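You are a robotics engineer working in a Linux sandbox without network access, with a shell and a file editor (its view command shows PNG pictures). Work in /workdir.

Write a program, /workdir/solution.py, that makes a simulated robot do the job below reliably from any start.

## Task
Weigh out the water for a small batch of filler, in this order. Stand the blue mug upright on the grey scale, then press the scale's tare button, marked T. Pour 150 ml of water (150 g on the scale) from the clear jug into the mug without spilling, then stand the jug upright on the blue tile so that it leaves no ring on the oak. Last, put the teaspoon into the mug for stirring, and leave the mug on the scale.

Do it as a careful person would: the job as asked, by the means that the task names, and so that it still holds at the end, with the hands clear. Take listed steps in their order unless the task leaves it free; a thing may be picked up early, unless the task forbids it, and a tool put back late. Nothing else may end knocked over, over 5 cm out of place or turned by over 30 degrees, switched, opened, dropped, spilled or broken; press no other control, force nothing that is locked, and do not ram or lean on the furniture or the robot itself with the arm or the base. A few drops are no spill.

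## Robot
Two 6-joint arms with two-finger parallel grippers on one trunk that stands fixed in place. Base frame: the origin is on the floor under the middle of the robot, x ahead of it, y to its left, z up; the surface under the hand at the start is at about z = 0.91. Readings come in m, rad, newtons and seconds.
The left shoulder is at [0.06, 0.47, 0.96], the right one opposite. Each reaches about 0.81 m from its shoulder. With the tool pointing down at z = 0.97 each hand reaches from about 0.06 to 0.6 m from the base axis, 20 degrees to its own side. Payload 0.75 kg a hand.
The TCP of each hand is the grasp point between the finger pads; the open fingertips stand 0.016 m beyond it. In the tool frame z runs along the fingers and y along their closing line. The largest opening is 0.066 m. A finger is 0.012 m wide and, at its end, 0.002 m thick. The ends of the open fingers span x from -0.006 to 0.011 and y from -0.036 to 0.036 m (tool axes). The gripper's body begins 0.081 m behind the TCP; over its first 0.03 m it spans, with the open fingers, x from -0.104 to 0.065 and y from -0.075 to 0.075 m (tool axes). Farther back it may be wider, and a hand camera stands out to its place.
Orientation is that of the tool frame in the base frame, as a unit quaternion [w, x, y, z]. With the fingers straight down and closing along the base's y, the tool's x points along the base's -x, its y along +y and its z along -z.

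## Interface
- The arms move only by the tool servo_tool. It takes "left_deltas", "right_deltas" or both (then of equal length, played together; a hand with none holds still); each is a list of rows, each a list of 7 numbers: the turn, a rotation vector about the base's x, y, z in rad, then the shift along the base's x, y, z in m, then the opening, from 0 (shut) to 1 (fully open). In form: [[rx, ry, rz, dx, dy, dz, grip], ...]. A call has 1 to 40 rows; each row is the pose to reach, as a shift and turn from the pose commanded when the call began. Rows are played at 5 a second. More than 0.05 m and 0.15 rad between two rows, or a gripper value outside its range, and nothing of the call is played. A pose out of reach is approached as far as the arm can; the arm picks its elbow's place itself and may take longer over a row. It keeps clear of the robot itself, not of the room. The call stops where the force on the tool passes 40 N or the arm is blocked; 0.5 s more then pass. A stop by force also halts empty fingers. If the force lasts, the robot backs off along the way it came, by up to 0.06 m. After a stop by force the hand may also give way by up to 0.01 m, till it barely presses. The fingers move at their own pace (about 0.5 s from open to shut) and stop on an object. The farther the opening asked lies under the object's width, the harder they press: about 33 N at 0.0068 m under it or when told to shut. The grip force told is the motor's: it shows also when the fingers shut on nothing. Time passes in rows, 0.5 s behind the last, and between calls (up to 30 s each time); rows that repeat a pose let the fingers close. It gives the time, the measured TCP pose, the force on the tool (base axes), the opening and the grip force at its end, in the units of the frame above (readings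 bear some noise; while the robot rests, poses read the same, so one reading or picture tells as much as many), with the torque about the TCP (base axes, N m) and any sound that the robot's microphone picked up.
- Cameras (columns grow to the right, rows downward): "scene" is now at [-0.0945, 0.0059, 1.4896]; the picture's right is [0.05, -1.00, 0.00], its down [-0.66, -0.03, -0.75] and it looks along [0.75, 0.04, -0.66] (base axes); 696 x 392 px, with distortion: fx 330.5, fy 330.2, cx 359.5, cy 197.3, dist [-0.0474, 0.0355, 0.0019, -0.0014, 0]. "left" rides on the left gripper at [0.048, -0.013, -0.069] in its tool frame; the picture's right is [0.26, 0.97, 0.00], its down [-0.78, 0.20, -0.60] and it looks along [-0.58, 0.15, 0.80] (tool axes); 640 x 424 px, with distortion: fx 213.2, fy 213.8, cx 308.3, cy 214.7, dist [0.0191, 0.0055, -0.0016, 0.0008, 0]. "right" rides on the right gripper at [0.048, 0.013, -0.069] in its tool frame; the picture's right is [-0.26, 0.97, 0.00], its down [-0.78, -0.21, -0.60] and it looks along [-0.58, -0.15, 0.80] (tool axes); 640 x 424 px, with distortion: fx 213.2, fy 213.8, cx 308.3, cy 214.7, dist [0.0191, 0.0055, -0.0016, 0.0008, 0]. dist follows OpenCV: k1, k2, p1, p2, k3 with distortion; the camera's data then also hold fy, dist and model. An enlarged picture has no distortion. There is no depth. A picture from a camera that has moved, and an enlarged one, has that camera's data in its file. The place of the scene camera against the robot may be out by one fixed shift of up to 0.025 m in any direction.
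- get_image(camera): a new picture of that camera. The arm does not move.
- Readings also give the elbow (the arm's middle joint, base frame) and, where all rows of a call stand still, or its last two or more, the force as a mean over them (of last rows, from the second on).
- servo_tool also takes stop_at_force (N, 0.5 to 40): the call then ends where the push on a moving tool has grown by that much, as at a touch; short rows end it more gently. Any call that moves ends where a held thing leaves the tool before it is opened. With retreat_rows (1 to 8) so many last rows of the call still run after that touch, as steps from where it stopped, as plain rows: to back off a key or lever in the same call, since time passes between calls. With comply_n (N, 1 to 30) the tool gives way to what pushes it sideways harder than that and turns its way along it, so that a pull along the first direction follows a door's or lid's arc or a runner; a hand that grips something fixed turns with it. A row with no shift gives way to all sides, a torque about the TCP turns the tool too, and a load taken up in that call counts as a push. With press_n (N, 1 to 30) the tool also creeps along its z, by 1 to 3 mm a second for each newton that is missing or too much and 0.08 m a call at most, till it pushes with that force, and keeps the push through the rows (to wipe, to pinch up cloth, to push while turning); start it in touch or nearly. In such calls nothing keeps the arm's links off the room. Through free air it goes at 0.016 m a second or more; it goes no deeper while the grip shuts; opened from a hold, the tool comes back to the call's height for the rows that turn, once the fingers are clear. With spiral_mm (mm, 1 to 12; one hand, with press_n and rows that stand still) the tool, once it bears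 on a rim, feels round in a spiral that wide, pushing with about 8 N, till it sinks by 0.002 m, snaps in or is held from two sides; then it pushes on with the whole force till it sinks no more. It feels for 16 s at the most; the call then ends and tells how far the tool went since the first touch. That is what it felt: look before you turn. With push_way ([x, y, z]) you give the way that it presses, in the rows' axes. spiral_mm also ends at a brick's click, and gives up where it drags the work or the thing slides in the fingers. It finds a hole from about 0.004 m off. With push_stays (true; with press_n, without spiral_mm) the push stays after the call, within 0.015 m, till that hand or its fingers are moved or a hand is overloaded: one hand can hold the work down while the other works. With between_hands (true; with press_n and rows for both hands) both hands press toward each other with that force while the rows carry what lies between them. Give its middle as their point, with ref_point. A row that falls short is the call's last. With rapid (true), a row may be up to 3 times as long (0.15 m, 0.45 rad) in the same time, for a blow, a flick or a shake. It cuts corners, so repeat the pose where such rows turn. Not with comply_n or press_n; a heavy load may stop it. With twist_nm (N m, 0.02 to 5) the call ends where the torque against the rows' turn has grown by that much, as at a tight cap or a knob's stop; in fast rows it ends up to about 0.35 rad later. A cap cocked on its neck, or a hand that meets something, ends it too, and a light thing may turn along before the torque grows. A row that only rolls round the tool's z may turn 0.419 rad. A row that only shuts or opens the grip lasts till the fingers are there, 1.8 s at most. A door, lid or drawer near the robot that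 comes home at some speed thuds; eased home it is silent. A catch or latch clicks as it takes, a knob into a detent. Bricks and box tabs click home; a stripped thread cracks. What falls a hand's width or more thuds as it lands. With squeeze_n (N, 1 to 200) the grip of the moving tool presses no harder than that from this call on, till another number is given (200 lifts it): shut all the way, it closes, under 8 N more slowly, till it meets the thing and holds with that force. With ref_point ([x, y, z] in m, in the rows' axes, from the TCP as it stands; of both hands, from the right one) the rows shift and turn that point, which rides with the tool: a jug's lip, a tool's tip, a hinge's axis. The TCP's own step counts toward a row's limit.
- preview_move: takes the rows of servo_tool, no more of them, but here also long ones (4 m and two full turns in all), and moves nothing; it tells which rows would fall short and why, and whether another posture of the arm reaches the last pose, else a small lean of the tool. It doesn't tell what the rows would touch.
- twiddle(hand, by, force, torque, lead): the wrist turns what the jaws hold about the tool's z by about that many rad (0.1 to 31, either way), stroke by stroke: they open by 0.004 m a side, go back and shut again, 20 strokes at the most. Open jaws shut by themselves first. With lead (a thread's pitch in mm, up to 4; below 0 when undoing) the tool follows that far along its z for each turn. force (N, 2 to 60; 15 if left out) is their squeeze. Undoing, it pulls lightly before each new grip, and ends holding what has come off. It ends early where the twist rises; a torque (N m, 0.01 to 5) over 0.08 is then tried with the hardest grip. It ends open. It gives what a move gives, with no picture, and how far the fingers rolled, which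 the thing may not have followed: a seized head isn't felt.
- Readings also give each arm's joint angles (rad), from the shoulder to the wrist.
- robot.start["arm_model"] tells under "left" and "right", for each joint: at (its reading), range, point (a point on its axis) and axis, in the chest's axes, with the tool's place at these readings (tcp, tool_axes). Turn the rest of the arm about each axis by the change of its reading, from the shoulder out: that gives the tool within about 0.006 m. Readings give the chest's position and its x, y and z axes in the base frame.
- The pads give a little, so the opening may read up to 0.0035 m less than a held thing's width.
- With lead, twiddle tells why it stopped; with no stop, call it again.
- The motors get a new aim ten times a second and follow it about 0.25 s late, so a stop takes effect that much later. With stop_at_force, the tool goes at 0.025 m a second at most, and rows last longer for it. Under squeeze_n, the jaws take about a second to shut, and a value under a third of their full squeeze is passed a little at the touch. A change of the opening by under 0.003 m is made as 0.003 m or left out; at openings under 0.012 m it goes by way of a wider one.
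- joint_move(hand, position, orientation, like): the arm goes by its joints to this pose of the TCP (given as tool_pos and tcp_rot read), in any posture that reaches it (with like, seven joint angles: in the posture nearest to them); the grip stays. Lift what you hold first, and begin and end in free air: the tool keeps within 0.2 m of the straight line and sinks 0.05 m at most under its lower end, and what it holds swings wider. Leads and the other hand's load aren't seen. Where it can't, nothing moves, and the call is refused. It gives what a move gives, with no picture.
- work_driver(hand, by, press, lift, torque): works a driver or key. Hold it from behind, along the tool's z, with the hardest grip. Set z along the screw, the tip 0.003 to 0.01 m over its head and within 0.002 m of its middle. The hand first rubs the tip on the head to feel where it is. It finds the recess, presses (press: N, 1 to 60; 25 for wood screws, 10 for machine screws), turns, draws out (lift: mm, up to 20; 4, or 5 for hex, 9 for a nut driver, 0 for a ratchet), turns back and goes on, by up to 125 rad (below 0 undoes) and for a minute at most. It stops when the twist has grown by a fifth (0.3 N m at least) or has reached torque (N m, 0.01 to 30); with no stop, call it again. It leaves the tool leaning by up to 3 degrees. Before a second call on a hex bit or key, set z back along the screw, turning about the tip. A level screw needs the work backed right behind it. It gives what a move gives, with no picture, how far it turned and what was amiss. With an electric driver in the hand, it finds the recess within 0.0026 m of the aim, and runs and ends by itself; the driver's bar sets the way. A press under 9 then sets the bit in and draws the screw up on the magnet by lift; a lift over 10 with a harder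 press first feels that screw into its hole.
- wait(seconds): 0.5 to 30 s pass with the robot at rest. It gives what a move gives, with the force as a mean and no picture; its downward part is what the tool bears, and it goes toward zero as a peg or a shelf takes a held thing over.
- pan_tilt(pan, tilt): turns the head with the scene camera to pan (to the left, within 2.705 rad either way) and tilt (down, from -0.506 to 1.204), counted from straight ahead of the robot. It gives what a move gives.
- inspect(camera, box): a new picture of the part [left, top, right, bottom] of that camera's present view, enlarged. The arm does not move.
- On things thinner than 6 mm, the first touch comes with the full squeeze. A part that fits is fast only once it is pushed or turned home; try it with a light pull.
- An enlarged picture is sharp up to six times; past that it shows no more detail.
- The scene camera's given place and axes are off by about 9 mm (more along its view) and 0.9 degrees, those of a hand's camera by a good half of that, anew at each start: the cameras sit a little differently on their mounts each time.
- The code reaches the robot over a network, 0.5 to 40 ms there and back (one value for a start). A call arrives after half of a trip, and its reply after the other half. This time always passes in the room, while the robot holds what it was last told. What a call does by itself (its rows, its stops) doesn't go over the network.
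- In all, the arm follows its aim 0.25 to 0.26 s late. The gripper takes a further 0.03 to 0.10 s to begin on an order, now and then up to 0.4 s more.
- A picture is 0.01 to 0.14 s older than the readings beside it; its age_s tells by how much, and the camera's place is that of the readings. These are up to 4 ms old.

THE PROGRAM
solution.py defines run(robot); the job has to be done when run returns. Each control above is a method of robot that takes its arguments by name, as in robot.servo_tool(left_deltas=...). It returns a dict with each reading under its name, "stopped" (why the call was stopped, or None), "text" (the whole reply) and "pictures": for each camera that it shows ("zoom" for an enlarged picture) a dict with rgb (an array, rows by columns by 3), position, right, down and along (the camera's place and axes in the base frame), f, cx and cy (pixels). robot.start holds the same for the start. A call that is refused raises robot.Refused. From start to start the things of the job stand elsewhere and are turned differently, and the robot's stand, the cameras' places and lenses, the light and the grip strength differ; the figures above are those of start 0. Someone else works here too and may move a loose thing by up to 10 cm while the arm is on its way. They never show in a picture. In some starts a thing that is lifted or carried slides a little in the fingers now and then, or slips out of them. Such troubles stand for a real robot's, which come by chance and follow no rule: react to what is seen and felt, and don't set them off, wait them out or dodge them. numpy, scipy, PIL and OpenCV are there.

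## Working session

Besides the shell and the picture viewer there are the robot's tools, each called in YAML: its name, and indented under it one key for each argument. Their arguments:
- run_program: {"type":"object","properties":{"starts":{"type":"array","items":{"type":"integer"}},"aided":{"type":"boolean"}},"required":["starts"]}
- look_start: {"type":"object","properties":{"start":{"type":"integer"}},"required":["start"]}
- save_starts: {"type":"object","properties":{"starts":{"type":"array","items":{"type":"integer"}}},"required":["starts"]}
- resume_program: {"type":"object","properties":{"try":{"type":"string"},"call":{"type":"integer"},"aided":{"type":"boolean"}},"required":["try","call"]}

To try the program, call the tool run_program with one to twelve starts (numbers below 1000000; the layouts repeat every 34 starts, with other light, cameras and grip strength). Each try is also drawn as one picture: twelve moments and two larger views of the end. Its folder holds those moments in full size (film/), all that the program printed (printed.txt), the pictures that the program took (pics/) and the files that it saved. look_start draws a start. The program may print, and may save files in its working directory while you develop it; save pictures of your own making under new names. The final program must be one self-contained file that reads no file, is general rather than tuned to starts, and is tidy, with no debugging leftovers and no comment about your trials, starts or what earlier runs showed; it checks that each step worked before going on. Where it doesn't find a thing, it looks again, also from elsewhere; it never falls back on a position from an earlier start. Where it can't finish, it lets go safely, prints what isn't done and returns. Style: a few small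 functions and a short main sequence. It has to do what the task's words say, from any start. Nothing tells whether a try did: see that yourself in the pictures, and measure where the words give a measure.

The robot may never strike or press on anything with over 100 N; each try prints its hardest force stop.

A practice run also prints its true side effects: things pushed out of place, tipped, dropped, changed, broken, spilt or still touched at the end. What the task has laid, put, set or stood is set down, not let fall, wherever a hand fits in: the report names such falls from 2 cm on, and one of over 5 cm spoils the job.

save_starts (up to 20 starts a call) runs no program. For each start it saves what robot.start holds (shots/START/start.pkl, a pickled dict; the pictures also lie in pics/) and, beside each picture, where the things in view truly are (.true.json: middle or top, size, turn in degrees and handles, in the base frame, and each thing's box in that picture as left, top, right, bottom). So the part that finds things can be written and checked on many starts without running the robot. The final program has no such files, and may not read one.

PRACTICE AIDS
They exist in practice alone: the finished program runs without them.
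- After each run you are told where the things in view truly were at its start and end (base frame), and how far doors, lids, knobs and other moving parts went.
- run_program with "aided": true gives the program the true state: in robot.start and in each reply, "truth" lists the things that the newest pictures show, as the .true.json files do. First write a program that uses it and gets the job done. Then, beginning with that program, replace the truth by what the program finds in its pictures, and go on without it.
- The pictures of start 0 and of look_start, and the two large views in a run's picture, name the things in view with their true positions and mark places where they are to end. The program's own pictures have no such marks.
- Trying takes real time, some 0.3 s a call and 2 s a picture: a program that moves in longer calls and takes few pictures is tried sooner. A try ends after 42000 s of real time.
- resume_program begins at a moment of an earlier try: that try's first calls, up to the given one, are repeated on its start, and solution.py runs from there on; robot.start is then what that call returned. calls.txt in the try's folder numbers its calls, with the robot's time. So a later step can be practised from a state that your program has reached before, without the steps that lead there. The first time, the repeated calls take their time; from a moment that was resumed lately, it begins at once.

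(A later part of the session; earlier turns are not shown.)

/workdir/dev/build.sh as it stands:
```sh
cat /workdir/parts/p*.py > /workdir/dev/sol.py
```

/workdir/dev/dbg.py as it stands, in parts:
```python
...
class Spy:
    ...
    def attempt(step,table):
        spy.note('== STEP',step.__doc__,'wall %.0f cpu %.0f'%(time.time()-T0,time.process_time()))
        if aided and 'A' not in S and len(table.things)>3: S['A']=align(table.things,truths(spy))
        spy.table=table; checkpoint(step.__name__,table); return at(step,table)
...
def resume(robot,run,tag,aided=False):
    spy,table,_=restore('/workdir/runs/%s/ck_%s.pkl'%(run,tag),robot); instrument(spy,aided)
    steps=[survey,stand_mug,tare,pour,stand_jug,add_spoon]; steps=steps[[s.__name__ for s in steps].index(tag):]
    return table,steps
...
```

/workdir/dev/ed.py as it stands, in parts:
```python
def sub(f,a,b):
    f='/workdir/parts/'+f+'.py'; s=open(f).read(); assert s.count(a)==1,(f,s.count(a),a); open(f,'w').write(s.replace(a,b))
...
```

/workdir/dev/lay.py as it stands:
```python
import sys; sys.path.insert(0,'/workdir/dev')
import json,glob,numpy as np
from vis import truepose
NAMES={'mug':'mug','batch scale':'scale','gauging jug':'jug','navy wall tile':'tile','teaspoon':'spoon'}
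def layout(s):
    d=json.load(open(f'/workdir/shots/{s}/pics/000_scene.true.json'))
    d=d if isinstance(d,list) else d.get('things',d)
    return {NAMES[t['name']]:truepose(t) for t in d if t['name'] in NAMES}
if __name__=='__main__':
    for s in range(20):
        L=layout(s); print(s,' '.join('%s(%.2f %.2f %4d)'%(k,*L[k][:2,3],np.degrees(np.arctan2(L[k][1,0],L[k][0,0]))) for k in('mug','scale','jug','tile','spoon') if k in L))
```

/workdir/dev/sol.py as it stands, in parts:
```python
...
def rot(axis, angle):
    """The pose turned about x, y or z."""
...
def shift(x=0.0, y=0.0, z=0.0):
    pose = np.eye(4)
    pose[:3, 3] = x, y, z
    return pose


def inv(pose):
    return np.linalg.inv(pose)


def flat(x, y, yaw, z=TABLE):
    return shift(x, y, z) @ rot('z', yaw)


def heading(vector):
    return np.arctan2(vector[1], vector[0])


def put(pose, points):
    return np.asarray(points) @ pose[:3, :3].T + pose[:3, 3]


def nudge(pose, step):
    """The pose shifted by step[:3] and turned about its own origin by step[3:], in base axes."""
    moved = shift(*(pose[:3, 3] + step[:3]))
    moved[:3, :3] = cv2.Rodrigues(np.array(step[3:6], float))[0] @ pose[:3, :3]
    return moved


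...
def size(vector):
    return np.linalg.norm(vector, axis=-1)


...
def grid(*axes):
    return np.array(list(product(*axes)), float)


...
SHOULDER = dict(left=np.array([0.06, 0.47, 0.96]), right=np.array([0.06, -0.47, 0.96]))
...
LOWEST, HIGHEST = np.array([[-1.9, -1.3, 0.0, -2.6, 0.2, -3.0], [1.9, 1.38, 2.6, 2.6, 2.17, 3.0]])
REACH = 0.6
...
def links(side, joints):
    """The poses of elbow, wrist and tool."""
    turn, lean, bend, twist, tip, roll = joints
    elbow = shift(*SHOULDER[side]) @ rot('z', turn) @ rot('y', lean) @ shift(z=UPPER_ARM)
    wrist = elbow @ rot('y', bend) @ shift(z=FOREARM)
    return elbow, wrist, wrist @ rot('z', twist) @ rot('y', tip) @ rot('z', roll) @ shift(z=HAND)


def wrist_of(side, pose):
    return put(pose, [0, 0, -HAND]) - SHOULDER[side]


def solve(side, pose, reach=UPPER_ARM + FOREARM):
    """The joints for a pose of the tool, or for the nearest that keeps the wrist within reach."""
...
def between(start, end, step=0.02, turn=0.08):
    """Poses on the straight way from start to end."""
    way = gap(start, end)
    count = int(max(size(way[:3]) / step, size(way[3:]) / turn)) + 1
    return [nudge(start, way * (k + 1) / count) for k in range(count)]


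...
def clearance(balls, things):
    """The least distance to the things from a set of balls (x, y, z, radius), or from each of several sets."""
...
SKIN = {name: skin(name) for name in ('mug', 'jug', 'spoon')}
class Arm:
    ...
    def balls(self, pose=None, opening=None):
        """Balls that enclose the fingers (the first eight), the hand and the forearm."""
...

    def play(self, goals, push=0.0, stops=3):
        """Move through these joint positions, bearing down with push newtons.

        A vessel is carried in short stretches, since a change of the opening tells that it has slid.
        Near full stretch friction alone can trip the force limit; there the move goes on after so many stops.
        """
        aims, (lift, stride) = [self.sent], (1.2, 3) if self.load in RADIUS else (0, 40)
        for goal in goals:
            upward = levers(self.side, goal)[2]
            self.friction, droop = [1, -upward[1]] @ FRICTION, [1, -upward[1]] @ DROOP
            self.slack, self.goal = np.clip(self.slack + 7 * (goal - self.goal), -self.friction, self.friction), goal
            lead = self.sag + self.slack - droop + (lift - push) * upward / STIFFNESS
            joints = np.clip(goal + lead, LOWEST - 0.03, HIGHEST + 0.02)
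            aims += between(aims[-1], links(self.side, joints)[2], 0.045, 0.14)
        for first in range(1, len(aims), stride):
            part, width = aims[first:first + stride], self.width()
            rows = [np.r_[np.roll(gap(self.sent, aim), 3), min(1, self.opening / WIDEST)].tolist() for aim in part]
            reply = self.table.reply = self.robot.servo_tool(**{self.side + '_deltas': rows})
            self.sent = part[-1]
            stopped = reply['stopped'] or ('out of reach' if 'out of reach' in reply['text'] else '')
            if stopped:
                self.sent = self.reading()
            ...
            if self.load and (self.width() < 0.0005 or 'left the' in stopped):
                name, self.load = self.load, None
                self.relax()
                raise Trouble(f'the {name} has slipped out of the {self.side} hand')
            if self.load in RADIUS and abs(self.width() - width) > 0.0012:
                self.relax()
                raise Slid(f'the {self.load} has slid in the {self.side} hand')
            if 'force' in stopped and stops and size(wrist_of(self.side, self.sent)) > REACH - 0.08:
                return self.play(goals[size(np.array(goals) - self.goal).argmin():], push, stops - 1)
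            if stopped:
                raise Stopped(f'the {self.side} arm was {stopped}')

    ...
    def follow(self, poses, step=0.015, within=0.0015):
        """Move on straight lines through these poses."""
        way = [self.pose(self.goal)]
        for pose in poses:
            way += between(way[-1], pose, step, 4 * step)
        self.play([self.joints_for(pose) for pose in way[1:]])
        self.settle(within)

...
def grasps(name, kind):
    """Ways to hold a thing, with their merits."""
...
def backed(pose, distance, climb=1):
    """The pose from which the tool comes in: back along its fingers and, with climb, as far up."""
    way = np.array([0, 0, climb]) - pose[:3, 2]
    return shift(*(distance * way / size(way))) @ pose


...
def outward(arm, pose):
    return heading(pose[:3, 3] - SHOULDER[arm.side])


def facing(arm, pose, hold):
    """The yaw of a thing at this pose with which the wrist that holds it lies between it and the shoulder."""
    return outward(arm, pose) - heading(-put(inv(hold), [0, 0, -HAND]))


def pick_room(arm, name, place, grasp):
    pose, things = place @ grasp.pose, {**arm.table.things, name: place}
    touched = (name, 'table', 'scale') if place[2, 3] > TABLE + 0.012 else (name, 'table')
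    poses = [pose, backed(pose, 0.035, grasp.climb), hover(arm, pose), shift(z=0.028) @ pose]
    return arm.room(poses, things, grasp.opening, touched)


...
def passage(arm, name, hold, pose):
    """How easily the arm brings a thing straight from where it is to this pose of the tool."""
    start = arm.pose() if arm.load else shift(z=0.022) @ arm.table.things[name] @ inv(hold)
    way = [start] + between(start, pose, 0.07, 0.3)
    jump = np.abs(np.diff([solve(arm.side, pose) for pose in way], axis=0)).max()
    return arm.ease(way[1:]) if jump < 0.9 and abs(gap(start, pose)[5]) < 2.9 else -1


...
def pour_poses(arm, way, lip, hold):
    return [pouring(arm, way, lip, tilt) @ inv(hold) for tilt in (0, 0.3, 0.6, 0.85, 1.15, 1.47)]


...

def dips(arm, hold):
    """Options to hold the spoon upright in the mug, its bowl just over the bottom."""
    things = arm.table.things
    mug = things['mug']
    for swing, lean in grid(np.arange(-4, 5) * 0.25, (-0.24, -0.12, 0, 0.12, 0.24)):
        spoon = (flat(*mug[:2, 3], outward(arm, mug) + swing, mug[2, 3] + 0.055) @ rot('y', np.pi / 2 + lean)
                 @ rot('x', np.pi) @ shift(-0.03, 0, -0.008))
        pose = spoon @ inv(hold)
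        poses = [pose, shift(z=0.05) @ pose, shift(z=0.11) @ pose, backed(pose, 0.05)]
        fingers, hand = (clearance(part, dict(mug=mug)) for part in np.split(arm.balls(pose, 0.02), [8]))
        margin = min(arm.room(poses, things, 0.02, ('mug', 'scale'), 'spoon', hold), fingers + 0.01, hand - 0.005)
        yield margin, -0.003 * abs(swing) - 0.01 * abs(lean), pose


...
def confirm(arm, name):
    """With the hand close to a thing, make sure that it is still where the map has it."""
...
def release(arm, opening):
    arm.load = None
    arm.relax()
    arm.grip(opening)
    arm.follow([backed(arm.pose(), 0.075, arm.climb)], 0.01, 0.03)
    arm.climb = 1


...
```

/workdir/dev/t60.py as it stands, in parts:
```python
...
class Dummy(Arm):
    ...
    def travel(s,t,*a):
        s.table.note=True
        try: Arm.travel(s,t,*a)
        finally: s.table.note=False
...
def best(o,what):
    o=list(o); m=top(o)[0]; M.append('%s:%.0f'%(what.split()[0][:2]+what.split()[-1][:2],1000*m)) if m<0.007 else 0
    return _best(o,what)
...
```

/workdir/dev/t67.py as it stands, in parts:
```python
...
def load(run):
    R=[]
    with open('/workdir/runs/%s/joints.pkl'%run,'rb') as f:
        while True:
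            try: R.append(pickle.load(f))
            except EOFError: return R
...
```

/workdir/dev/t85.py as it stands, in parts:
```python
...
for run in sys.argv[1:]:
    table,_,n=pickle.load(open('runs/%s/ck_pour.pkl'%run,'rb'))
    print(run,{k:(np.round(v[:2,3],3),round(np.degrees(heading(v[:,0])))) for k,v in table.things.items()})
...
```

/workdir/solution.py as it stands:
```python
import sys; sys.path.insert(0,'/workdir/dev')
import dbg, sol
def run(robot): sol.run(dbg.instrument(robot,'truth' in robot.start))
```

```bash
cd /workdir; cp -r parts dev/parts_ctx13; cp dev/sol.py dev/sol_v057.py; grep CHECKPOINT runs/057_start171/log.txt runs/057_start150/log.txt; python - <<'EOF'
import sys; sys.path.insert(0,'dev')
from ed import *
sub('p5',"def play(self, goals, push=0.0, stops=3):","def play(self, goals, push=0.0, stops=3, step=0.045):")
sub('p5',"there the move goes on after so many stops.","there the move goes on gently after so many stops.")
sub('p5',"links(self.side, joints)[2], 0.045, 0.14)","links(self.side, joints)[2], step, 0.14)")
sub('p5',"argmin():], push, stops - 1)","argmin():], push, stops - 1, 0.006)")
between('p6',"def dips(arm, hold):","        yield margin, -0.003 * abs(swing) - 0.01 * abs(lean), pose","@@")
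EOF
tail -n 8 parts/p6.py; cat dev/ed.py; ls dev/test_* 
```

```text
runs/057_start171/log.txt:   CHECKPOINT survey 0
runs/057_start171/log.txt:   CHECKPOINT stand_mug 30
runs/057_start171/log.txt:   CHECKPOINT tare 125
runs/057_start171/log.txt:   CHECKPOINT pour 149
runs/057_start171/log.txt:   CHECKPOINT stand_jug 533
runs/057_start171/log.txt:   CHECKPOINT add_spoon 576
runs/057_start150/log.txt:   CHECKPOINT survey 0
runs/057_start150/log.txt:   CHECKPOINT stand_mug 29
runs/057_start150/log.txt:   CHECKPOINT tare 75
runs/057_start150/log.txt:   CHECKPOINT pour 97
runs/057_start150/log.txt:   CHECKPOINT stand_jug 253
runs/057_start150/log.txt:   CHECKPOINT add_spoon 376
            yield margin, merit + 0.05, (way, lip, None)
        elif margin > 0.002:
            busy = swept(arm, arm.hold, pour_poses(arm, way, lip, arm.hold) + [arm.pose()])
            room, worth, _ = top(lookouts(arm.other(), busy))
            yield margin, merit + max(room + worth, 0) / 2, (way, lip, busy if room > 0 else None)


@@        yield margin, -0.003 * abs(swing) - 0.01 * abs(lean), pose
def sub(f,a,b):
    f='/workdir/parts/'+f+'.py'; s=open(f).read(); assert s.count(a)==1,(f,s.count(a),a); open(f,'w').write(s.replace(a,b))
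def between(f,a,b,new):
    f='/workdir/parts/'+f+'.py'; s=open(f).read(); i=s.index(a); j=s.index(b,i+1) if b else len(s); open(f,'w').write(s[:i]+new+s[j:])
dev/test_dry.py
dev/test_fric.py
dev/test_full.py
dev/test_mug.py
dev/test_pour.py
dev/test_stair.py
dev/test_track.py
```

```bash
cd /workdir; python - <<'EOF'
import sys; sys.path.insert(0,'dev')
from ed import *
between('p6',"@@",None,'''def dips(arm, hold):
    """Options to lower the spoon upright into the mug, each a way down until its bowl is just over the bottom.

    The bowl passes the rim on the near side, since its weight may have swung it away from the hand.
    """
    things = arm.table.things
    mug = things['mug']
    for swing, lean in grid(np.arange(-4, 5) * 0.25, (-0.24, -0.12, 0, 0.12, 0.24)):
        axis = flat(*mug[:2, 3], outward(arm, mug) + swing, mug[2, 3] + 0.055)
        upright = rot('y', np.pi / 2 + lean) @ rot('x', np.pi) @ shift(-0.03, 0, -0.008) @ inv(hold)
        way = [axis @ shift((0.04 * lean - 0.014) * min(height / 0.06, 1), 0, height) @ upright
               for height in (0.11, 0.085, 0.06, 0.03, 0.014, 0)]
        fingers, hand = (clearance(part, dict(mug=mug)) for part in np.split(arm.balls(way[-1], 0.02), [8]))
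        room = arm.room([*way[:4:2], way[-1], backed(way[-1], 0.05)], things, 0.02, ('mug', 'scale'), 'spoon', hold)
        yield min(room, fingers + 0.01, hand - 0.005), -0.003 * abs(swing) - 0.01 * abs(lean), way
''')
between('p7',"    pose = best(dips(arm, arm.hold), 'reach into the mug')","    release(arm, 0.024)",'''    way = best(dips(arm, arm.hold), 'reach into the mug')
    arm.travel(way[0])
    confirm(arm, 'mug')
    try:
        for pose in way[:4]:
            arm.follow([pose], 0.008, 0.004)
    except Trouble:
        arm.follow(way[:1], 0.01, 0.02)
        raise
    with suppress(Stopped):
        for pose in way[4:]:
            arm.follow([pose], 0.008, 0.004)
''')
EOF
sh dev/build.sh; python dev/lint.py; cat dev/test_pour.py | head -20; OMP_NUM_THREADS=1 timeout 550 python dev/t60.py "[0]" 2>&1 | tail -n 8 | cut -c1-200
```

```text
unused ['_', '__init__']
undefined []
zoom unused locals {'name'}
1777 lines; longest 120 over 120: 0
import sys; sys.path.insert(0,'/workdir/dev')
from dbg import *
def run(robot):
    robot=Spy(robot); table=Table(robot); L,R=arms=[Arm(robot,s,table) for s in('left','right')]
    survey(table,arms); T=table.things; A=align(T,truths(robot)); shots=[]
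    st=Arm.settle
    def settle(s,within=0.0015):
        m0=gap(s.reading(),links(s.side,s.goal)[2]); t=s.reply['time']; st(s,within); m=gap(s.reading(),links(s.side,s.goal)[2])
        if within<0.01: robot.note('      settle',1000*m0[:3],'->',1000*m[:3],'%.0fs'%(s.reply['time']-t),'sag',(1000*s.sag).round())
    Arm.settle=settle
    def disp(tag):
        v=table.zoom(put(T['scale'],DISPLAY+grid((-.04,.04),(-.03,.03),[0])),finest=1e4); shots.append((tag,v,T['scale']))
    for a in arms: calibrate(a)
    for k in range(3):
        try:
            arm,grasp,opening,place=best(transfers(R,'mug','rim',mug_places(T['scale']),'scale'),'mug')
            take(arm,'mug',grasp,opening); break
        except Trouble as e:
            print(e); R.follow([backed(R.pose(R.goal),0.06)],within=0.02); R.park(); table.search('mug',table.zoom(grid(*zip(*WORKTOP), [TABLE, TABLE + 0.1])))
    compare(robot,A,'mug',arm.pose()@arm.hold,'lifted')
13/0  ok r mug p1.05, n23 34/41, l jug p1.20, n44 22/22, l jug p0.35 loop-1.72, n18 31/53, n12 33/41, r spoon p1.40, off 0 21 [] 8s
14/0  ok r mug p0.90, n18 38/41, l jug p1.45, n19 22/22, l jug p0.50 loop-1.72, n18 29/53, n14 33/41, l spoon p1.00, off 0 14 [] 8s
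16/0  ok r mug p0.90, n18 33/41, l jug p0.50 loop+1.72, n24 29/53, n36 29/41, r spoon p1.40, off 21 -7 [] 6s
15/0  ok r mug p1.20, n18 36/41, l jug p1.45, n42 22/22, l jug p0.70 loop-1.72, n17 35/53, n14 33/41, r spoon p1.40, off 0 14 [] 10s
18/0  ok r mug p0.60, n22 30/41, l jug p1.45, n12 22/22, l jug p0.50 loop-1.72, n18 32/53, n14 35/41, l spoon p1.40, off -42 -28 [] 6s
17/0  ok r mug p1.05, n27 22/22, r mug p0.75, n19 34/41, l jug p1.20, n26 22/22, l jug p0.35 loop-1.72, n16 25/53, n12 28/38, r spoon p1.40, off -42 -28 [] 9s
19/0  ok r mug p1.20, n22 34/41, l jug p1.45, n28 22/22, l jug p0.35 loop-1.72, n21 26/53, n6 31/38, r spoon p1.40, off -42 -28 [] 8s
20 of 20 falls mean 30 >50: 0.02 >70: 0.00 n 79
```

```bash
cd /workdir; cat > dev/test_resume.py <<'EOF'
import sys; sys.path.insert(0,'/workdir/dev')
import dbg, sol
RUN,TAG,N='057_start150','add_spoon',1
def run(robot):
    table,steps=dbg.resume(robot,RUN,TAG,True)
    for step in steps[:N]: print(step.__doc__,sol.attempt(step,table))
EOF
cp dev/test_resume.py solution.py
```

```text
(no output)
```

resume_program:
  try: "057_start150"
  call: 376
  aided: true

```text
start 150: the program ran to its end; ended at 423 s after 44 calls; force stops 0; side effects: none; picture: runs/058_start150/film.png
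truly, at the start (base frame, m): mug middle [0.375, -0.242, 0.957], turned -115.0 degrees; batch scale middle [0.526, -0.039, 0.919], turned 8.0 degrees; batch scale tare button middle [0.592, -0.117, 0.929], slid to -0.0 (shut 0.0, open 0.002); gauging jug middle [0.313, 0.162, 0.97], turned 150.0 degrees; navy wall tile middle [0.611, 0.272, 0.914], turned 88.0 degrees; teaspoon middle [0.383, -0.076, 0.917], turned -96.0 degrees
truly, at the end (base frame, m): mug middle [0.512, -0.031, 0.975], turned -159.0 degrees; batch scale middle [0.526, -0.039, 0.919], turned 8.0 degrees; batch scale tare button middle [0.592, -0.117, 0.929], slid to -0.0 (shut 0.0, open 0.002); gauging jug middle [0.601, 0.291, 0.978], turned 111.0 degrees; navy wall tile middle [0.611, 0.272, 0.914], turned 88.0 degrees; teaspoon middle [0.519, -0.004, 0.999], turned -59.0 degrees
truly, parts that move: batch scale tare button slides from 0 (shut) to 2 (open) mm: -0 at the start, -0 to 2 on the way, -0 at the end
put the teaspoon into the mug True
```

```bash
cd /workdir; grep " H\[\|read_display" runs/058_start150/log.txt | cut -c1-120; sed -i "s/^RUN,TAG,N=.*/RUN,TAG,N='057_start171','pour',1/" dev/test_resume.py; cp dev/test_resume.py solution.py
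```

```text
397 servo_tool t392.8 l n3 p[387.3 -37.6 944. ] F[-2.1  0.7 -9.8] w6.8 H[-27  -1  29] t0 f926
399 servo_tool t401.1 l n38 p[ 515.9    2.3 1153.9] F[ 3.3 -2.3  6.6] w6.8 H[-18  -1  28] t96 f1054
402 servo_tool t402.6 l n1 p[ 514.6    6.9 1153. ] F[ 21.  -17.4   9.7] w6.8 H[-18  -1  28] t96 f1054
403 servo_tool t403.9 l n4 p[ 515.5    6.2 1129.9] F[ 22.  -16.5   7. ] w6.8 H[-19  -1  28] t97 f1030
404 servo_tool t405.3 l n4 p[ 515.     5.2 1107.2] F[ 17.8 -13.6   5.6] w6.8 H[-19  -1  27] t97 f1008
405 servo_tool t406.1 l n1 p[ 515.7    5.7 1104.5] F[ 19.  -14.7   3.8] w6.8 H[-19  -1  28] t97 f1004
406 servo_tool t407.4 l n4 p[ 521.3   -2.1 1069.2] F[ 3.7 -2.   6.1] w6.8 H[-20  -1  27] t97 f969
407 servo_tool t408.1 l n1 p[ 519.1   -4.3 1074.9] F[-3.4  0.6 -8.5] w6.8 H[-20  -1  28] t97 f974
408 servo_tool t409.2 l n3 p[ 523.7   -6.7 1053.6] F[ 4.  -1.8  6.4] w6.8 H[-20  -1  28] t97 f953
409 servo_tool t410.1 l n1 p[ 523.    -7.2 1052.9] F[ 18.6 -13.4   0.1] w6.8 H[-21  -1  27] t97 f952
410 servo_tool t410.9 l n1 p[ 521.9   -7.  1057.7] F[ 17.8 -12.5   0. ] w6.8 H[-19  -2  27] t98 f958
411 servo_tool t411.9 l n2 p[ 524.8   -9.4 1042.5] F[ 2.8 -1.2  6.4] w6.8 H[-20  -1  28] t97 f942
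   -- read_display 0.95 174
```

resume_program:
  try: "057_start171"
  call: 149
  aided: true

```text
start 171: the program ran to its end; ended at 714 s after 502 calls; force stops 20, the hardest at 49 N; side effects: gauging jug is still touched; picture: runs/059_start171/film.png
truly, at the start (base frame, m): mug middle [0.743, -0.348, 0.957], turned -58.0 degrees; batch scale middle [0.65, -0.108, 0.919], turned -82.0 degrees; gauging jug middle [0.474, 0.128, 0.97], turned 154.0 degrees; navy wall tile middle [0.739, 0.156, 0.914], turned -83.0 degrees; teaspoon middle [0.442, -0.229, 0.917], turned -125.0 degrees
truly, at the end (base frame, m): mug middle [0.594, -0.072, 0.975], turned -171.0 degrees; batch scale middle [0.65, -0.108, 0.919], turned -82.0 degrees; batch scale tare button middle [0.573, -0.175, 0.929], slid to -0.0 (shut 0.0, open 0.002); gauging jug middle [0.652, 0.038, 1.023], turned 87.0 degrees; navy wall tile middle [0.739, 0.156, 0.914], turned -83.0 degrees; teaspoon middle [0.442, -0.229, 0.917], turned -125.0 degrees; filler powder pot middle [0.842, -0.2, 0.965], turned 90.0 degrees
truly, parts that move: batch scale tare button slides from 0 (shut) to 2 (open) mm: -0 at the start, -0 to -0 on the way, -0 at the end
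Trying to pour the water: the jug has slid in the left hand.
Trying to pour the water: the left arm was stopped in row 3 (left hand): the force on the tool passed its limit at 40 N (the readings are from after the stop); the commanded pose is now the measured one.
Trying to pour the water: the left arm was stopped in row 1 (left hand): the force on the tool passed its limit at 40 N (the readings are from after the stop); the commanded pose is now the measured one.
pour the water True
```

```bash
cd /workdir; L=runs/059_start171/log.txt; grep -v "inspect\|get_image\|-- match\|-- locate\|-- update\|-- register" $L | sed 's/stopped in row \([0-9]\) (left hand): the force on the tool passed its limit at \([0-9]*\) N.*/F\2 row \1/' | cut -c1-130 | awk '{$1=$1};1' > /tmp/l.txt; grep -n "STOP\|>> \|track" /tmp/l.txt | cut -c1-125 | head -90
```

```text
3:>> bring_round jug
4:>> take jug
14:-- track 14 (499 137 929 y147 t4) ERR [ 1.5 1.5 -1.1] yaw 147 tilt 4
15:>> set_down
21:-- track 4 (499 146 930 y113 t2) ERR [ 0.6 1.5 -0.7] yaw 115 tilt 2
28:>> release
32:>> take jug
41:-- track 3 (496 151 929 y118 t3) ERR [-0.5 1.2 1.1] yaw 116 tilt 3
42:>> watch
53:-- track 40 (671 49 958 y87 t20) ERR [1.4 2. 1.9] yaw 84 tilt 20
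54:>> recover
55:>> put_back
56:-- track 3 (670 50 958 y88 t19) ERR [-0.3 1.2 2.9] yaw 84 tilt 20
57:>> set_down
58:223 servo_tool t272.6 l n3 p[686.5 90.9 999. ] F[-17.3 14. -0.1] w8.6 H[ 21 -50 11] t1 f918 STOP F40 row 3
84:-- track 26 (480 147 929 y107 t7) ERR [ 4.1 2.1 -0.5] yaw 97 tilt 16
95:>> release
99:>> release
103:>> bring_round jug
104:>> take jug
118:-- track 7 (499 151 929 y119 t3) ERR [-0.1 1. 1. ] yaw 117 tilt 3
119:>> watch
133:-- track 7 (684 42 956 y79 t3) ERR [ 3.5 1.7 -0.3] yaw 77 tilt 2
134:316 servo_tool t376.3 l n3 p[ 691.1 78.2 1037.8] F[-16.8 14.1 -3.9] w8.8 H[ 22 -49 16] t3 f949 STOP F40 row 3
137:319 servo_tool t380.0 l n3 p[ 691.9 79.4 1037. ] F[-6. 4.8 -1.9] w8.8 H[ 22 -50 16] t5 f945 STOP F40 row 3
141:323 servo_tool t384.9 l n3 p[ 688.6 75.1 1035.5] F[-16.5 15.4 -4.4] w8.8 H[ 22 -49 16] t6 f941 STOP F40 row 3
145:327 servo_tool t389.7 l n3 p[ 691.7 77.3 1043.6] F[-4.7 4.7 -2.4] w8.8 H[ 22 -49 15] t5 f951 STOP F40 row 3
146:328 servo_tool t390.9 l n3 p[ 687.6 77.6 1019.9] F[-11.7 11.7 -2.3] w8.8 H[ 22 -50 16] t6 f926 STOP F40 row 3
151:333 servo_tool t396.7 l n3 p[ 690. 77.2 1033.2] F[-7.2 6.9 -1.8] w8.8 H[ 22 -50 16] t5 f942 STOP F40 row 3
154:336 servo_tool t400.2 l n3 p[ 687.1 77.4 1020.6] F[-7.8 7.9 -1.4] w8.8 H[ 22 -50 15] t4 f931 STOP F40 row 3
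160:342 servo_tool t406.9 l n1 p[ 690.6 79.1 1033.6] F[-3.4 4.1 -1.4] w8.8 H[ 22 -50 16] t3 f947 STOP F40 row 1
163:345 servo_tool t410.6 l n3 p[ 688. 80.3 1023.8] F[-2.7 4.6 -1. ] w8.8 H[ 22 -49 15] t3 f936 STOP F40 row 3
168:350 servo_tool t416.3 l n3 p[ 689.1 81. 1034.7] F[-5.6 7.3 0.2] w8.8 H[ 22 -49 16] t2 f949 STOP F40 row 3
174:>> recover
175:>> put_back
176:-- track 2 (680 40 963 y78 t0) ERR [ 2.8 2.2 -0.8] yaw 76 tilt 3
177:>> set_down
178:359 servo_tool t424.9 l n3 p[ 687.2 82. 1039.9] F[-14.4 14.8 -2.8] w8.8 H[ 22 -49 15] t3 f953 STOP F40 row 2
203:-- track 6 (498 144 931 y118 t1) ERR [-0.4 1.5 0.9] yaw 116 tilt 2
215:>> release
219:>> release
223:>> bring_round jug
224:>> take jug
236:-- track 5 (498 152 927 y117 t3) ERR [0.7 0.6 0.4] yaw 114 tilt 3
237:>> watch
251:-- track 8 (690 37 962 y82 t2) ERR [ 1.8 2.8 -1.3] yaw 76 tilt 4
257:455 servo_tool t530.7 l n1 p[ 671.3 49.3 1095.5] F[-3.1 3.5 -1.2] w9.0 H[ 24 -50 16] t33 f960 STOP F40 row 1
260:458 servo_tool t533.9 l n3 p[ 670.3 50.5 1092.6] F[-8.9 10.1 -2.4] w9.0 H[ 23 -50 16] t33 f957 STOP F40 row 3
264:462 servo_tool t538.5 l n1 p[ 670.7 51.5 1095.9] F[ 1.5 -0.3 -1.3] w9.0 H[ 23 -49 16] t33 f960 STOP F40 row 1
268:466 servo_tool t543.2 l n1 p[ 670.2 52.1 1095.4] F[ 2.8 -2.1 -0.9] w9.0 H[ 23 -49 16] t33 f960 STOP F40 row 1
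269:467 servo_tool t544.3 l n3 p[ 672.5 57.3 1075.4] F[-14.8 15.1 -4. ] w9.0 H[ 23 -49 16] t29 f944 STOP F40 row 3
274:472 servo_tool t550.1 l n3 p[ 673.2 58.3 1086.8] F[-9.1 10.3 -2.5] w9.0 H[ 23 -49 16] t27 f957 STOP F40 row 3
277:475 servo_tool t553.9 l n3 p[ 673.8 60. 1083.2] F[-11.4 11.3 -3.8] w9.0 H[ 23 -49 15] t26 f955 STOP F40 row 3
288:>> recover
289:>> put_back
290:-- track 10 (669 48 960 y78 t5) ERR [2.3 1.5 0.8] yaw 74 tilt 4
291:>> set_down
292:489 servo_tool t568.5 l n3 p[ 677.5 91.7 1004.5] F[-16.4 14.2 -1.4] w9.2 H[ 22 -51 10] t1 f921 STOP F49 row 3
318:-- track 14 (505 149 930 y110 t5) ERR [ 3.4 3. -1.6] yaw 107 tilt 7
331:>> release
335:>> release
339:>> bring_round jug
340:>> take jug
349:-- track 11 (501 148 925 y110 t5) ERR [ 0.1 1.5 -0.4] yaw 109 tilt 5
350:>> watch
361:-- track 7 (674 48 960 y100 t2) ERR [ 3.3 2.1 -2.1] yaw 98 tilt 2
369:-- track 15 (667 62 997 y101 t31) ERR [-2.2 -0.3 1.7] yaw 98 tilt 32
371:>> stream
```

```bash
cd /workdir; sed -n '44,84p;122,150p' /tmp/l.txt | sed 's/servo_tool //' | cut -c1-110; sed -n 1,60p parts/p4.py
```

```text
-- read_display 0.94 0
207 t259.9 l n3 p[ 502.7 187.3 1021.2] F[-10.9 10.9 -2.1] w8.8 H[ 19 -50 16] t2 f937
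208 t261.1 l n3 p[ 546.6 189.7 1022.1] F[-12.6 10.3 -1.5] w8.8 H[ 19 -51 15] t2 f939
209 t262.2 l n3 p[ 579.8 164. 1023.1] F[-15.3 11.4 -1.8] w8.8 H[ 19 -50 16] t2 f940
210 t263.4 l n3 p[ 613.7 138.4 1023.8] F[-15.3 10.2 -1.4] w8.6 H[ 24 -47 18] t20 f922
211 t264.5 l n3 p[ 647.8 113.8 1029.2] F[-17.3 11.4 -0.5] w8.6 H[ 25 -47 18] t19 f928
212 t265.7 l n3 p[ 683.1 88.3 1047.7] F[-17.3 13.7 0.4] w8.6 H[ 26 -47 18] t18 f945
213 t266.4 l n1 p[ 694.4 79.6 1060. ] F[-20.1 17.3 -3.5] w8.6 H[ 27 -47 17] t18 f956
214 t267.4 l n1 p[ 694.3 79.8 1045.9] F[-0.4 0. 0.8] w8.6 H[ 27 -48 17] t20 f941
-- track 40 (671 49 958 y87 t20) ERR [1.4 2. 1.9] yaw 84 tilt 20
>> recover
>> put_back
-- track 3 (670 50 958 y88 t19) ERR [-0.3 1.2 2.9] yaw 84 tilt 20
>> set_down
223 t272.6 l n3 p[686.5 90.9 999. ] F[-17.3 14. -0.1] w8.6 H[ 21 -50 11] t1 f918 STOP F40 row 3
224 t273.8 l n3 p[687.3 91. 999.5] F[ 0.1 0.1 -3.1] w8.6 H[ 20 -50 11] t1 f918
225 t274.9 l n3 p[ 687.7 91. 1000.6] F[ 1.3 -0.6 -6.8] w8.6 H[ 20 -50 12] t1 f919
226 t276.1 l n3 p[ 687.1 89.4 1008.2] F[ 4.3 -2.5 -11.7] w8.6 H[ 20 -49 11] t1 f927
227 t277.2 l n3 p[ 686.8 89.9 1025.6] F[ 3.9 -1.2 -10.6] w8.6 H[ 21 -50 12] t2 f943
228 t278.4 l n3 p[ 684.9 93.1 1045. ] F[ 20.5 -17.5 -8.9] w8.6 H[ 21 -50 11] t4 f962
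229 t279.5 l n3 p[ 674.2 103.3 1044. ] F[ 20.4 -14.2 -10.1] w8.6 H[ 20 -49 11] t5 f960
230 t280.6 l n3 p[ 663.6 114.4 1040.8] F[ 21.6 -13.7 -9.4] w8.6 H[ 19 -50 12] t6 f957
231 t281.8 l n3 p[ 651.4 126.1 1040.2] F[ 20.1 -12.9 -7.5] w8.6 H[ 19 -49 12] t7 f957
232 t283.1 l n3 p[ 639.9 135.9 1039. ] F[ 20.4 -13.3 -7. ] w8.6 H[ 18 -50 12] t8 f955
233 t284.3 l n3 p[ 629.3 146.6 1038.1] F[ 19.1 -12.4 -6.4] w8.6 H[ 18 -51 12] t9 f954
234 t285.6 l n3 p[ 618.5 157.8 1036.5] F[ 18.5 -11.2 -8.3] w8.6 H[ 18 -51 12] t10 f952
235 t286.7 l n3 p[ 608.1 167.3 1034.6] F[ 19.1 -11.2 -7.2] w8.6 H[ 18 -50 11] t11 f950
236 t287.9 l n3 p[ 596.3 175.8 1033.2] F[ 17.2 -11.8 -7. ] w8.6 H[ 18 -51 11] t12 f948
237 t289.0 l n3 p[ 580.9 177.4 1031.3] F[ 16.9 -11.2 -8.9] w8.6 H[ 18 -50 11] t12 f946
238 t290.1 l n3 p[ 565.7 180.3 1029.7] F[ 15.8 -12.2 -8.3] w8.6 H[ 19 -51 11] t13 f944
239 t291.3 l n3 p[ 551.5 183.1 1027.7] F[ 15. -11.2 -9.3] w8.4 H[ 19 -51 10] t13 f942
240 t292.4 l n3 p[ 536. 184.5 1026.4] F[ 14.4 -11.8 -8.8] w8.4 H[ 20 -51 10] t13 f940
241 t293.6 l n3 p[ 521.8 187.6 1024.5] F[ 12.9 -12.6 -9. ] w8.4 H[ 19 -51 9] t14 f938
242 t294.8 l n3 p[ 505.9 190.2 1022.5] F[ 12.7 -12.1 -9.9] w8.4 H[ 20 -51 8] t15 f936
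243 t295.9 l n3 p[ 491.4 192.5 1020.4] F[ 12.7 -11.8 -10.9] w8.4 H[ 20 -52 8] t15 f934
244 t297.1 l n3 p[ 477.7 195.8 1017.3] F[ 10.8 -11.2 -8.7] w8.4 H[ 21 -51 7] t16 f931
245 t298.2 l n3 p[ 465.9 197.4 1015.3] F[ 5.8 -5.5 -1.9] w8.4 H[ 21 -52 6] t16 f928
246 t298.9 l n1 p[ 462.6 190.1 1015.2] F[ 2.5 -4. -0.2] w8.4 H[ 21 -52 5] t17 f928
247 t299.7 l n1 p[ 462. 187.1 1012.5] F[ 0.5 -2.5 2.4] w8.4 H[ 21 -52 5] t16 f926
248 t300.4 l n1 p[ 462. 188. 1008.5] F[-2.3 -0.7 3.6] w8.4 H[ 21 -52 5] t16 f922
-- track 26 (480 147 929 y107 t7) ERR [ 4.1 2.1 -0.5] yaw 97 tilt 16
300 t363.2 l n3 p[ 505.9 177.1 1020. ] F[-11.6 12.1 -2.6] w8.8 H[ 19 -50 17] t2 f937
301 t364.4 l n3 p[ 548.7 170.8 1020.7] F[-12.4 11.7 -1.9] w8.8 H[ 18 -50 16] t1 f939
302 t365.5 l n3 p[ 593.1 164.1 1022.1] F[-16. 10.7 -1.7] w8.8 H[ 19 -49 16] t1 f941
303 t366.8 l n3 p[ 625.9 134.7 1019.1] F[-14.7 10.2 -0.7] w8.8 H[ 19 -49 16] t1 f939
304 t367.9 l n3 p[ 660.3 105.7 1040.9] F[-17.2 11.8 0. ] w8.8 H[ 20 -49 16] t2 f959
305 t369.1 l n3 p[ 695.2 76.4 1056.6] F[-19.8 18.1 -3.8] w9.0 H[ 21 -49 16] t3 f973
306 t369.8 l n1 p[ 694. 78.7 1040.8] F[ 21.9 -18.5 -7. ] w8.8 H[ 22 -50 15] t1 f958
307 t370.6 l n1 p[ 694.3 79.9 1039.8] F[ 26.8 -20.7 -6.7] w8.8 H[ 22 -49 16] t2 f955
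308 t371.3 l n1 p[ 693.7 77.6 1041.3] F[ 26.7 -22.7 -5.6] w8.8 H[ 22 -50 15] t1 f958
309 t372.1 l n1 p[ 693.5 77.5 1041. ] F[ 19. -15. -9.9] w8.8 H[ 22 -50 16] t1 f957
310 t372.8 l n1 p[ 693.5 79.5 1039.7] F[ 28.4 -23.5 -9. ] w8.8 H[ 22 -49 15] t2 f954
-- track 7 (684 42 956 y79 t3) ERR [ 3.5 1.7 -0.3] yaw 77 tilt 2
316 t376.3 l n3 p[ 691.1 78.2 1037.8] F[-16.8 14.1 -3.9] w8.8 H[ 22 -49 16] t3 f949 STOP F40 row 3
317 t377.5 l n3 p[ 691.9 79.5 1036.1] F[ 14.5 -14.1 -2.7] w8.8 H[ 22 -50 16] t4 f945
318 t378.7 l n3 p[ 691.7 79.3 1036.5] F[ 12.4 -11.3 -9. ] w8.8 H[ 22 -49 16] t4 f947
319 t380.0 l n3 p[ 691.9 79.4 1037. ] F[-6. 4.8 -1.9] w8.8 H[ 22 -50 16] t5 f945 STOP F40 row 3
320 t381.2 l n3 p[ 691.9 79.6 1036.8] F[10.5 -8.1 -4.5] w8.8 H[ 22 -49 15] t5 f945
321 t382.3 l n3 p[ 690.5 77.9 1034.7] F[ 0.3 1. -12.1] w8.8 H[ 22 -50 16] t4 f944
322 t383.5 l n3 p[ 690.8 77. 1037.9] F[ 17. -13.9 -12.7] w8.8 H[ 22 -49 16] t4 f947
323 t384.9 l n3 p[ 688.6 75.1 1035.5] F[-16.5 15.4 -4.4] w8.8 H[ 22 -49 16] t6 f941 STOP F40 row 3
324 t386.0 l n3 p[ 689.3 75.7 1037.2] F[-4.7 2.8 -5.3] w8.8 H[ 23 -50 16] t6 f943
325 t387.1 l n3 p[ 689.8 75.6 1038. ] F[ 1.9 -1.6 -11.3] w8.8 H[ 22 -49 16] t5 f946
326 t388.3 l n3 p[ 690.5 76. 1042.4] F[ 17.3 -15.7 -11.2] w8.8 H[ 22 -49 16] t5 f951
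327 t389.7 l n3 p[ 691.7 77.3 1043.6] F[-4.7 4.7 -2.4] w8.8 H[ 22 -49 15] t5 f951 STOP F40 row 3
328 t390.9 l n3 p[ 687.6 77.6 1019.9] F[-11.7 11.7 -2.3] w8.8 H[ 22 -50 16] t6 f926 STOP F40 row 3
329 t392.0 l n3 p[ 688.4 77.7 1021.7] F[ 6.5 -7.2 -6. ] w8.8 H[ 22 -49 15] t6 f928
330 t393.2 l n3 p[ 688.5 76.9 1023.2] F[ 5.9 -4.7 -9.1] w8.8 H[ 22 -49 15] t5 f931
331 t394.3 l n3 p[ 688.6 76.5 1026.5] F[ 20.9 -18.8 -12.5] w8.8 H[ 22 -49 15] t5 f934
332 t395.5 l n3 p[ 689.1 76. 1031.5] F[ 15. -12.3 -17.1] w8.8 H[ 23 -49 16] t4 f941


# ------------------------------------------------------------------------------------- the arms
# The joints are: turn and lean of the shoulder, bend of the elbow, and twist, bend and roll of the wrist.

SHOULDER = dict(left=np.array([0.06, 0.47, 0.96]), right=np.array([0.06, -0.47, 0.96]))
UPPER_ARM, FOREARM, HAND = 0.3058, 0.3, 0.1997
LOWEST, HIGHEST = np.array([[-1.9, -1.3, 0.0, -2.6, 0.2, -3.0], [1.9, 1.38, 2.6, 2.6, 2.17, 3.0]])
REACH = 0.6
# By how much the joints stick and droop (rad): a fixed part, and a part for each metre that the tool is out.
FRICTION = np.array([[0.002, 0.004, 0.0095, 0.0045, 0.0045, 0.002], [0, 0.028, 0, 0, 0, 0]])
DROOP = np.array([[0, -0.011, -0.01, 0, 0, 0], [0, 0.044, 0.042, 0, 0, 0]])
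STIFFNESS = np.array([80, 80, 80, 40, 40, 40])
WIDEST = 0.066
TIP = shift(0.0025, 0, 0.016)
GRIPPER = np.array([[0, y, -0.098, 0.024] for y in (-0.055, -0.02, 0.02, 0.055)]
                   + [[0.048, y, -0.075, 0.019] for y in (-0.013, 0.013)]
                   + [[-0.045, 0, -0.11, 0.03], [-0.08, 0, -0.112, 0.036], [0, 0, -0.14, 0.04], [0, 0, -0.2, 0.045]])
FINGER = np.array([[0.0025, 0.002, 0.011, 0.006], [0.0025, 0.005, -0.005, 0.01], [0.0025, 0.009, -0.028, 0.016],
                   [0.0025, 0.012, -0.058, 0.022]])
# Upright solids: middle along the thing's x, half length, half width, rounding, top.
SOLIDS = dict(mug=[(0, 0, 0, 0.039, 0.095), (0.055, 0.015, 0, 0.008, 0.085)],
              jug=[(0, 0, 0, 0.042, 0.12), (0.06, 0.018, 0, 0.007, 0.11)], cup=[(0, 0, 0, 0.046, 0.115)],
              scale=[(0, 0.065, 0.09, 0.02, 0.019)], tile=[(0, 0.075, 0.0375, 0, 0.008)],
              spoon=[(0, 0.06, 0, 0.013, 0.013)], trunk=[(0, 0, 0.05, 0.15, 0.8)])


def links(side, joints):
    """The poses of elbow, wrist and tool."""
    turn, lean, bend, twist, tip, roll = joints
    elbow = shift(*SHOULDER[side]) @ rot('z', turn) @ rot('y', lean) @ shift(z=UPPER_ARM)
    wrist = elbow @ rot('y', bend) @ shift(z=FOREARM)
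    return elbow, wrist, wrist @ rot('z', twist) @ rot('y', tip) @ rot('z', roll) @ shift(z=HAND)


def wrist_of(side, pose):
    return put(pose, [0, 0, -HAND]) - SHOULDER[side]


def solve(side, pose, reach=UPPER_ARM + FOREARM):
    """The joints for a pose of the tool, or for the nearest that keeps the wrist within reach."""
    wrist = wrist_of(side, pose)
    stretch = min(size(wrist), reach) ** 2 - UPPER_ARM ** 2 - FOREARM ** 2
    bend = np.arccos(np.clip(stretch / (2 * UPPER_ARM * FOREARM), -1, 1))
    lean = heading([wrist[2], size(wrist[:2])]) - heading([UPPER_ARM + FOREARM * np.cos(bend), FOREARM * np.sin(bend)])
    rest = (rot('z', heading(wrist)) @ rot('y', lean + bend)).T @ pose
    return np.array([heading(wrist), lean, bend, heading(rest[:, 2]), np.arccos(np.clip(rest[2, 2], -1, 1)),
                     heading([-rest[2, 0], rest[2, 1]])])


def levers(side, joints):
    """The Jacobian of the tool's pose."""
    elbow, wrist, pose = links(side, joints)
    twisted = wrist @ rot('z', joints[3])
    axes = np.array([[0, 0, 1], elbow[:3, 1], elbow[:3, 1], wrist[:3, 2], twisted[:3, 1], pose[:3, 2]])
    arms = pose[:3, 3] - np.array([SHOULDER[side]] * 2 + [elbow[:3, 3]] + [wrist[:3, 3]] * 3)
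    return np.vstack([np.cross(axes, arms).T, axes.T])


def tool(point, azimuth, pitch, roll=0.0):
```

```bash
cd /workdir; python - <<'EOF'
import sys; sys.path.insert(0,'dev')
from ed import *
sub('p5',"def play(self, goals, push=0.0, stops=3, step=0.045):","def play(self, goals, push=0.0, stops=3):")
sub('p5',"there the move goes on gently after so many stops.","there the move goes on after so many stops.")
sub('p5',"links(self.side, joints)[2], step, 0.14)","links(self.side, joints)[2], 0.045, 0.14)")
sub('p5',"argmin():], push, stops - 1, 0.006)","argmin():], push, stops - 1)")
EOF
sh dev/build.sh; cat > dev/t92.py <<'EOF'
import sys,pickle; sys.path.insert(0,'dev')
from sol import *
import sol
np.set_printoptions(precision=0,suppress=True,linewidth=200)
table,_,n=pickle.load(open('runs/%s/ck_pour.pkl'%sys.argv[1],'rb'))
arm=table.arms[0]; T=table.things
T['jug']=flat(*T['jug'][:2,3],np.radians(float(sys.argv[2])))
print('mug',T['mug'][:2,3]*1000,'dist',size(T['mug'][:2,3]-SHOULDER['left'][:2]),'offset',arm.offset[:3]*1000)
for grasp,m in grasps('jug','loop')[:6]:
    hold=inv(grasp.pose); print('GRASP pitch %.2f az %.2f pick %.0f'%(-np.arcsin(grasp.pose[2,2]),heading(grasp.pose[:,2]),1000*pick_room(arm,'jug',T['jug'],grasp)))
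    rows=[]
    for swing, lip in grid(np.arange(-6, 7) * 0.2, np.pi + np.arange(-3, 4) * 0.23):
        way = facing(arm, T['mug'], hold) + swing + lip
        poses = pour_poses(arm, way, lip, hold)
        sp=np.array([1000*(REACH-size(wrist_of('left',p)-arm.offset[:3])) for p in poses])
        J=np.array([solve('left',nudge(p,-arm.offset),REACH) for p in poses])
        lim=np.c_[np.delete(J-LOWEST,2,1),HIGHEST-J].min(0)
        jug = np.vstack([put(pose @ hold, SKIN['jug']) for pose in poses])
        cl=clearance(np.c_[jug, np.zeros(len(jug))], dict(mug=T['mug']))
        room=arm.room(poses, T, 0.01, ('mug',), 'jug', hold)
        if sp.min()>12 and lim.min()>-0.05 and cl>0.004: rows.append((sp[:4].min(),'sw %.1f lip %.2f spare %s lim %.2f(%d) jump %.2f clear %.0f room %.0f pass %.0f'%(swing,lip-np.pi,sp,lim.min(),lim.argmin(),np.abs(np.diff(J,axis=0)).max(),1000*cl,1000*room,1000*passage(arm,'jug',hold,poses[0]))))
    for _,r in sorted(rows)[::-1][:6]: print('   ',r)
EOF
python dev/t92.py 057_start171 116
```

```text
mug [620. -41.] dist 0.7574817228983795 offset [ 5. 30.  2.]
GRASP pitch 0.35 az -1.72 pick 35
    sw 0.2 lip -0.69 spare [17. 17. 16. 17. 22. 25.] lim 0.17(8) jump 0.33 clear 17 room 6 pass 7
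    sw 0.0 lip -0.46 spare [20. 18. 14. 13. 16. 18.] lim 0.19(3) jump 0.36 clear 17 room 4 pass 10
GRASP pitch 0.50 az -1.72 pick 33
GRASP pitch 0.70 az -1.72 pick 27
GRASP pitch 0.35 az -1.92 pick 35
    sw 0.0 lip -0.69 spare [26. 27. 27. 28. 33. 37.] lim 0.14(3) jump 0.47 clear 17 room 14 pass -1000
    sw 0.2 lip -0.69 spare [45. 37. 28. 23. 24. 24.] lim 0.31(3) jump 0.23 clear 17 room 13 pass 31
    sw -0.2 lip -0.46 spare [17. 15. 13. 12. 15. 18.] lim 0.14(3) jump 0.46 clear 17 room 4 pass -1000
GRASP pitch 0.50 az -1.92 pick 35
GRASP pitch 0.70 az -1.92 pick 35
```

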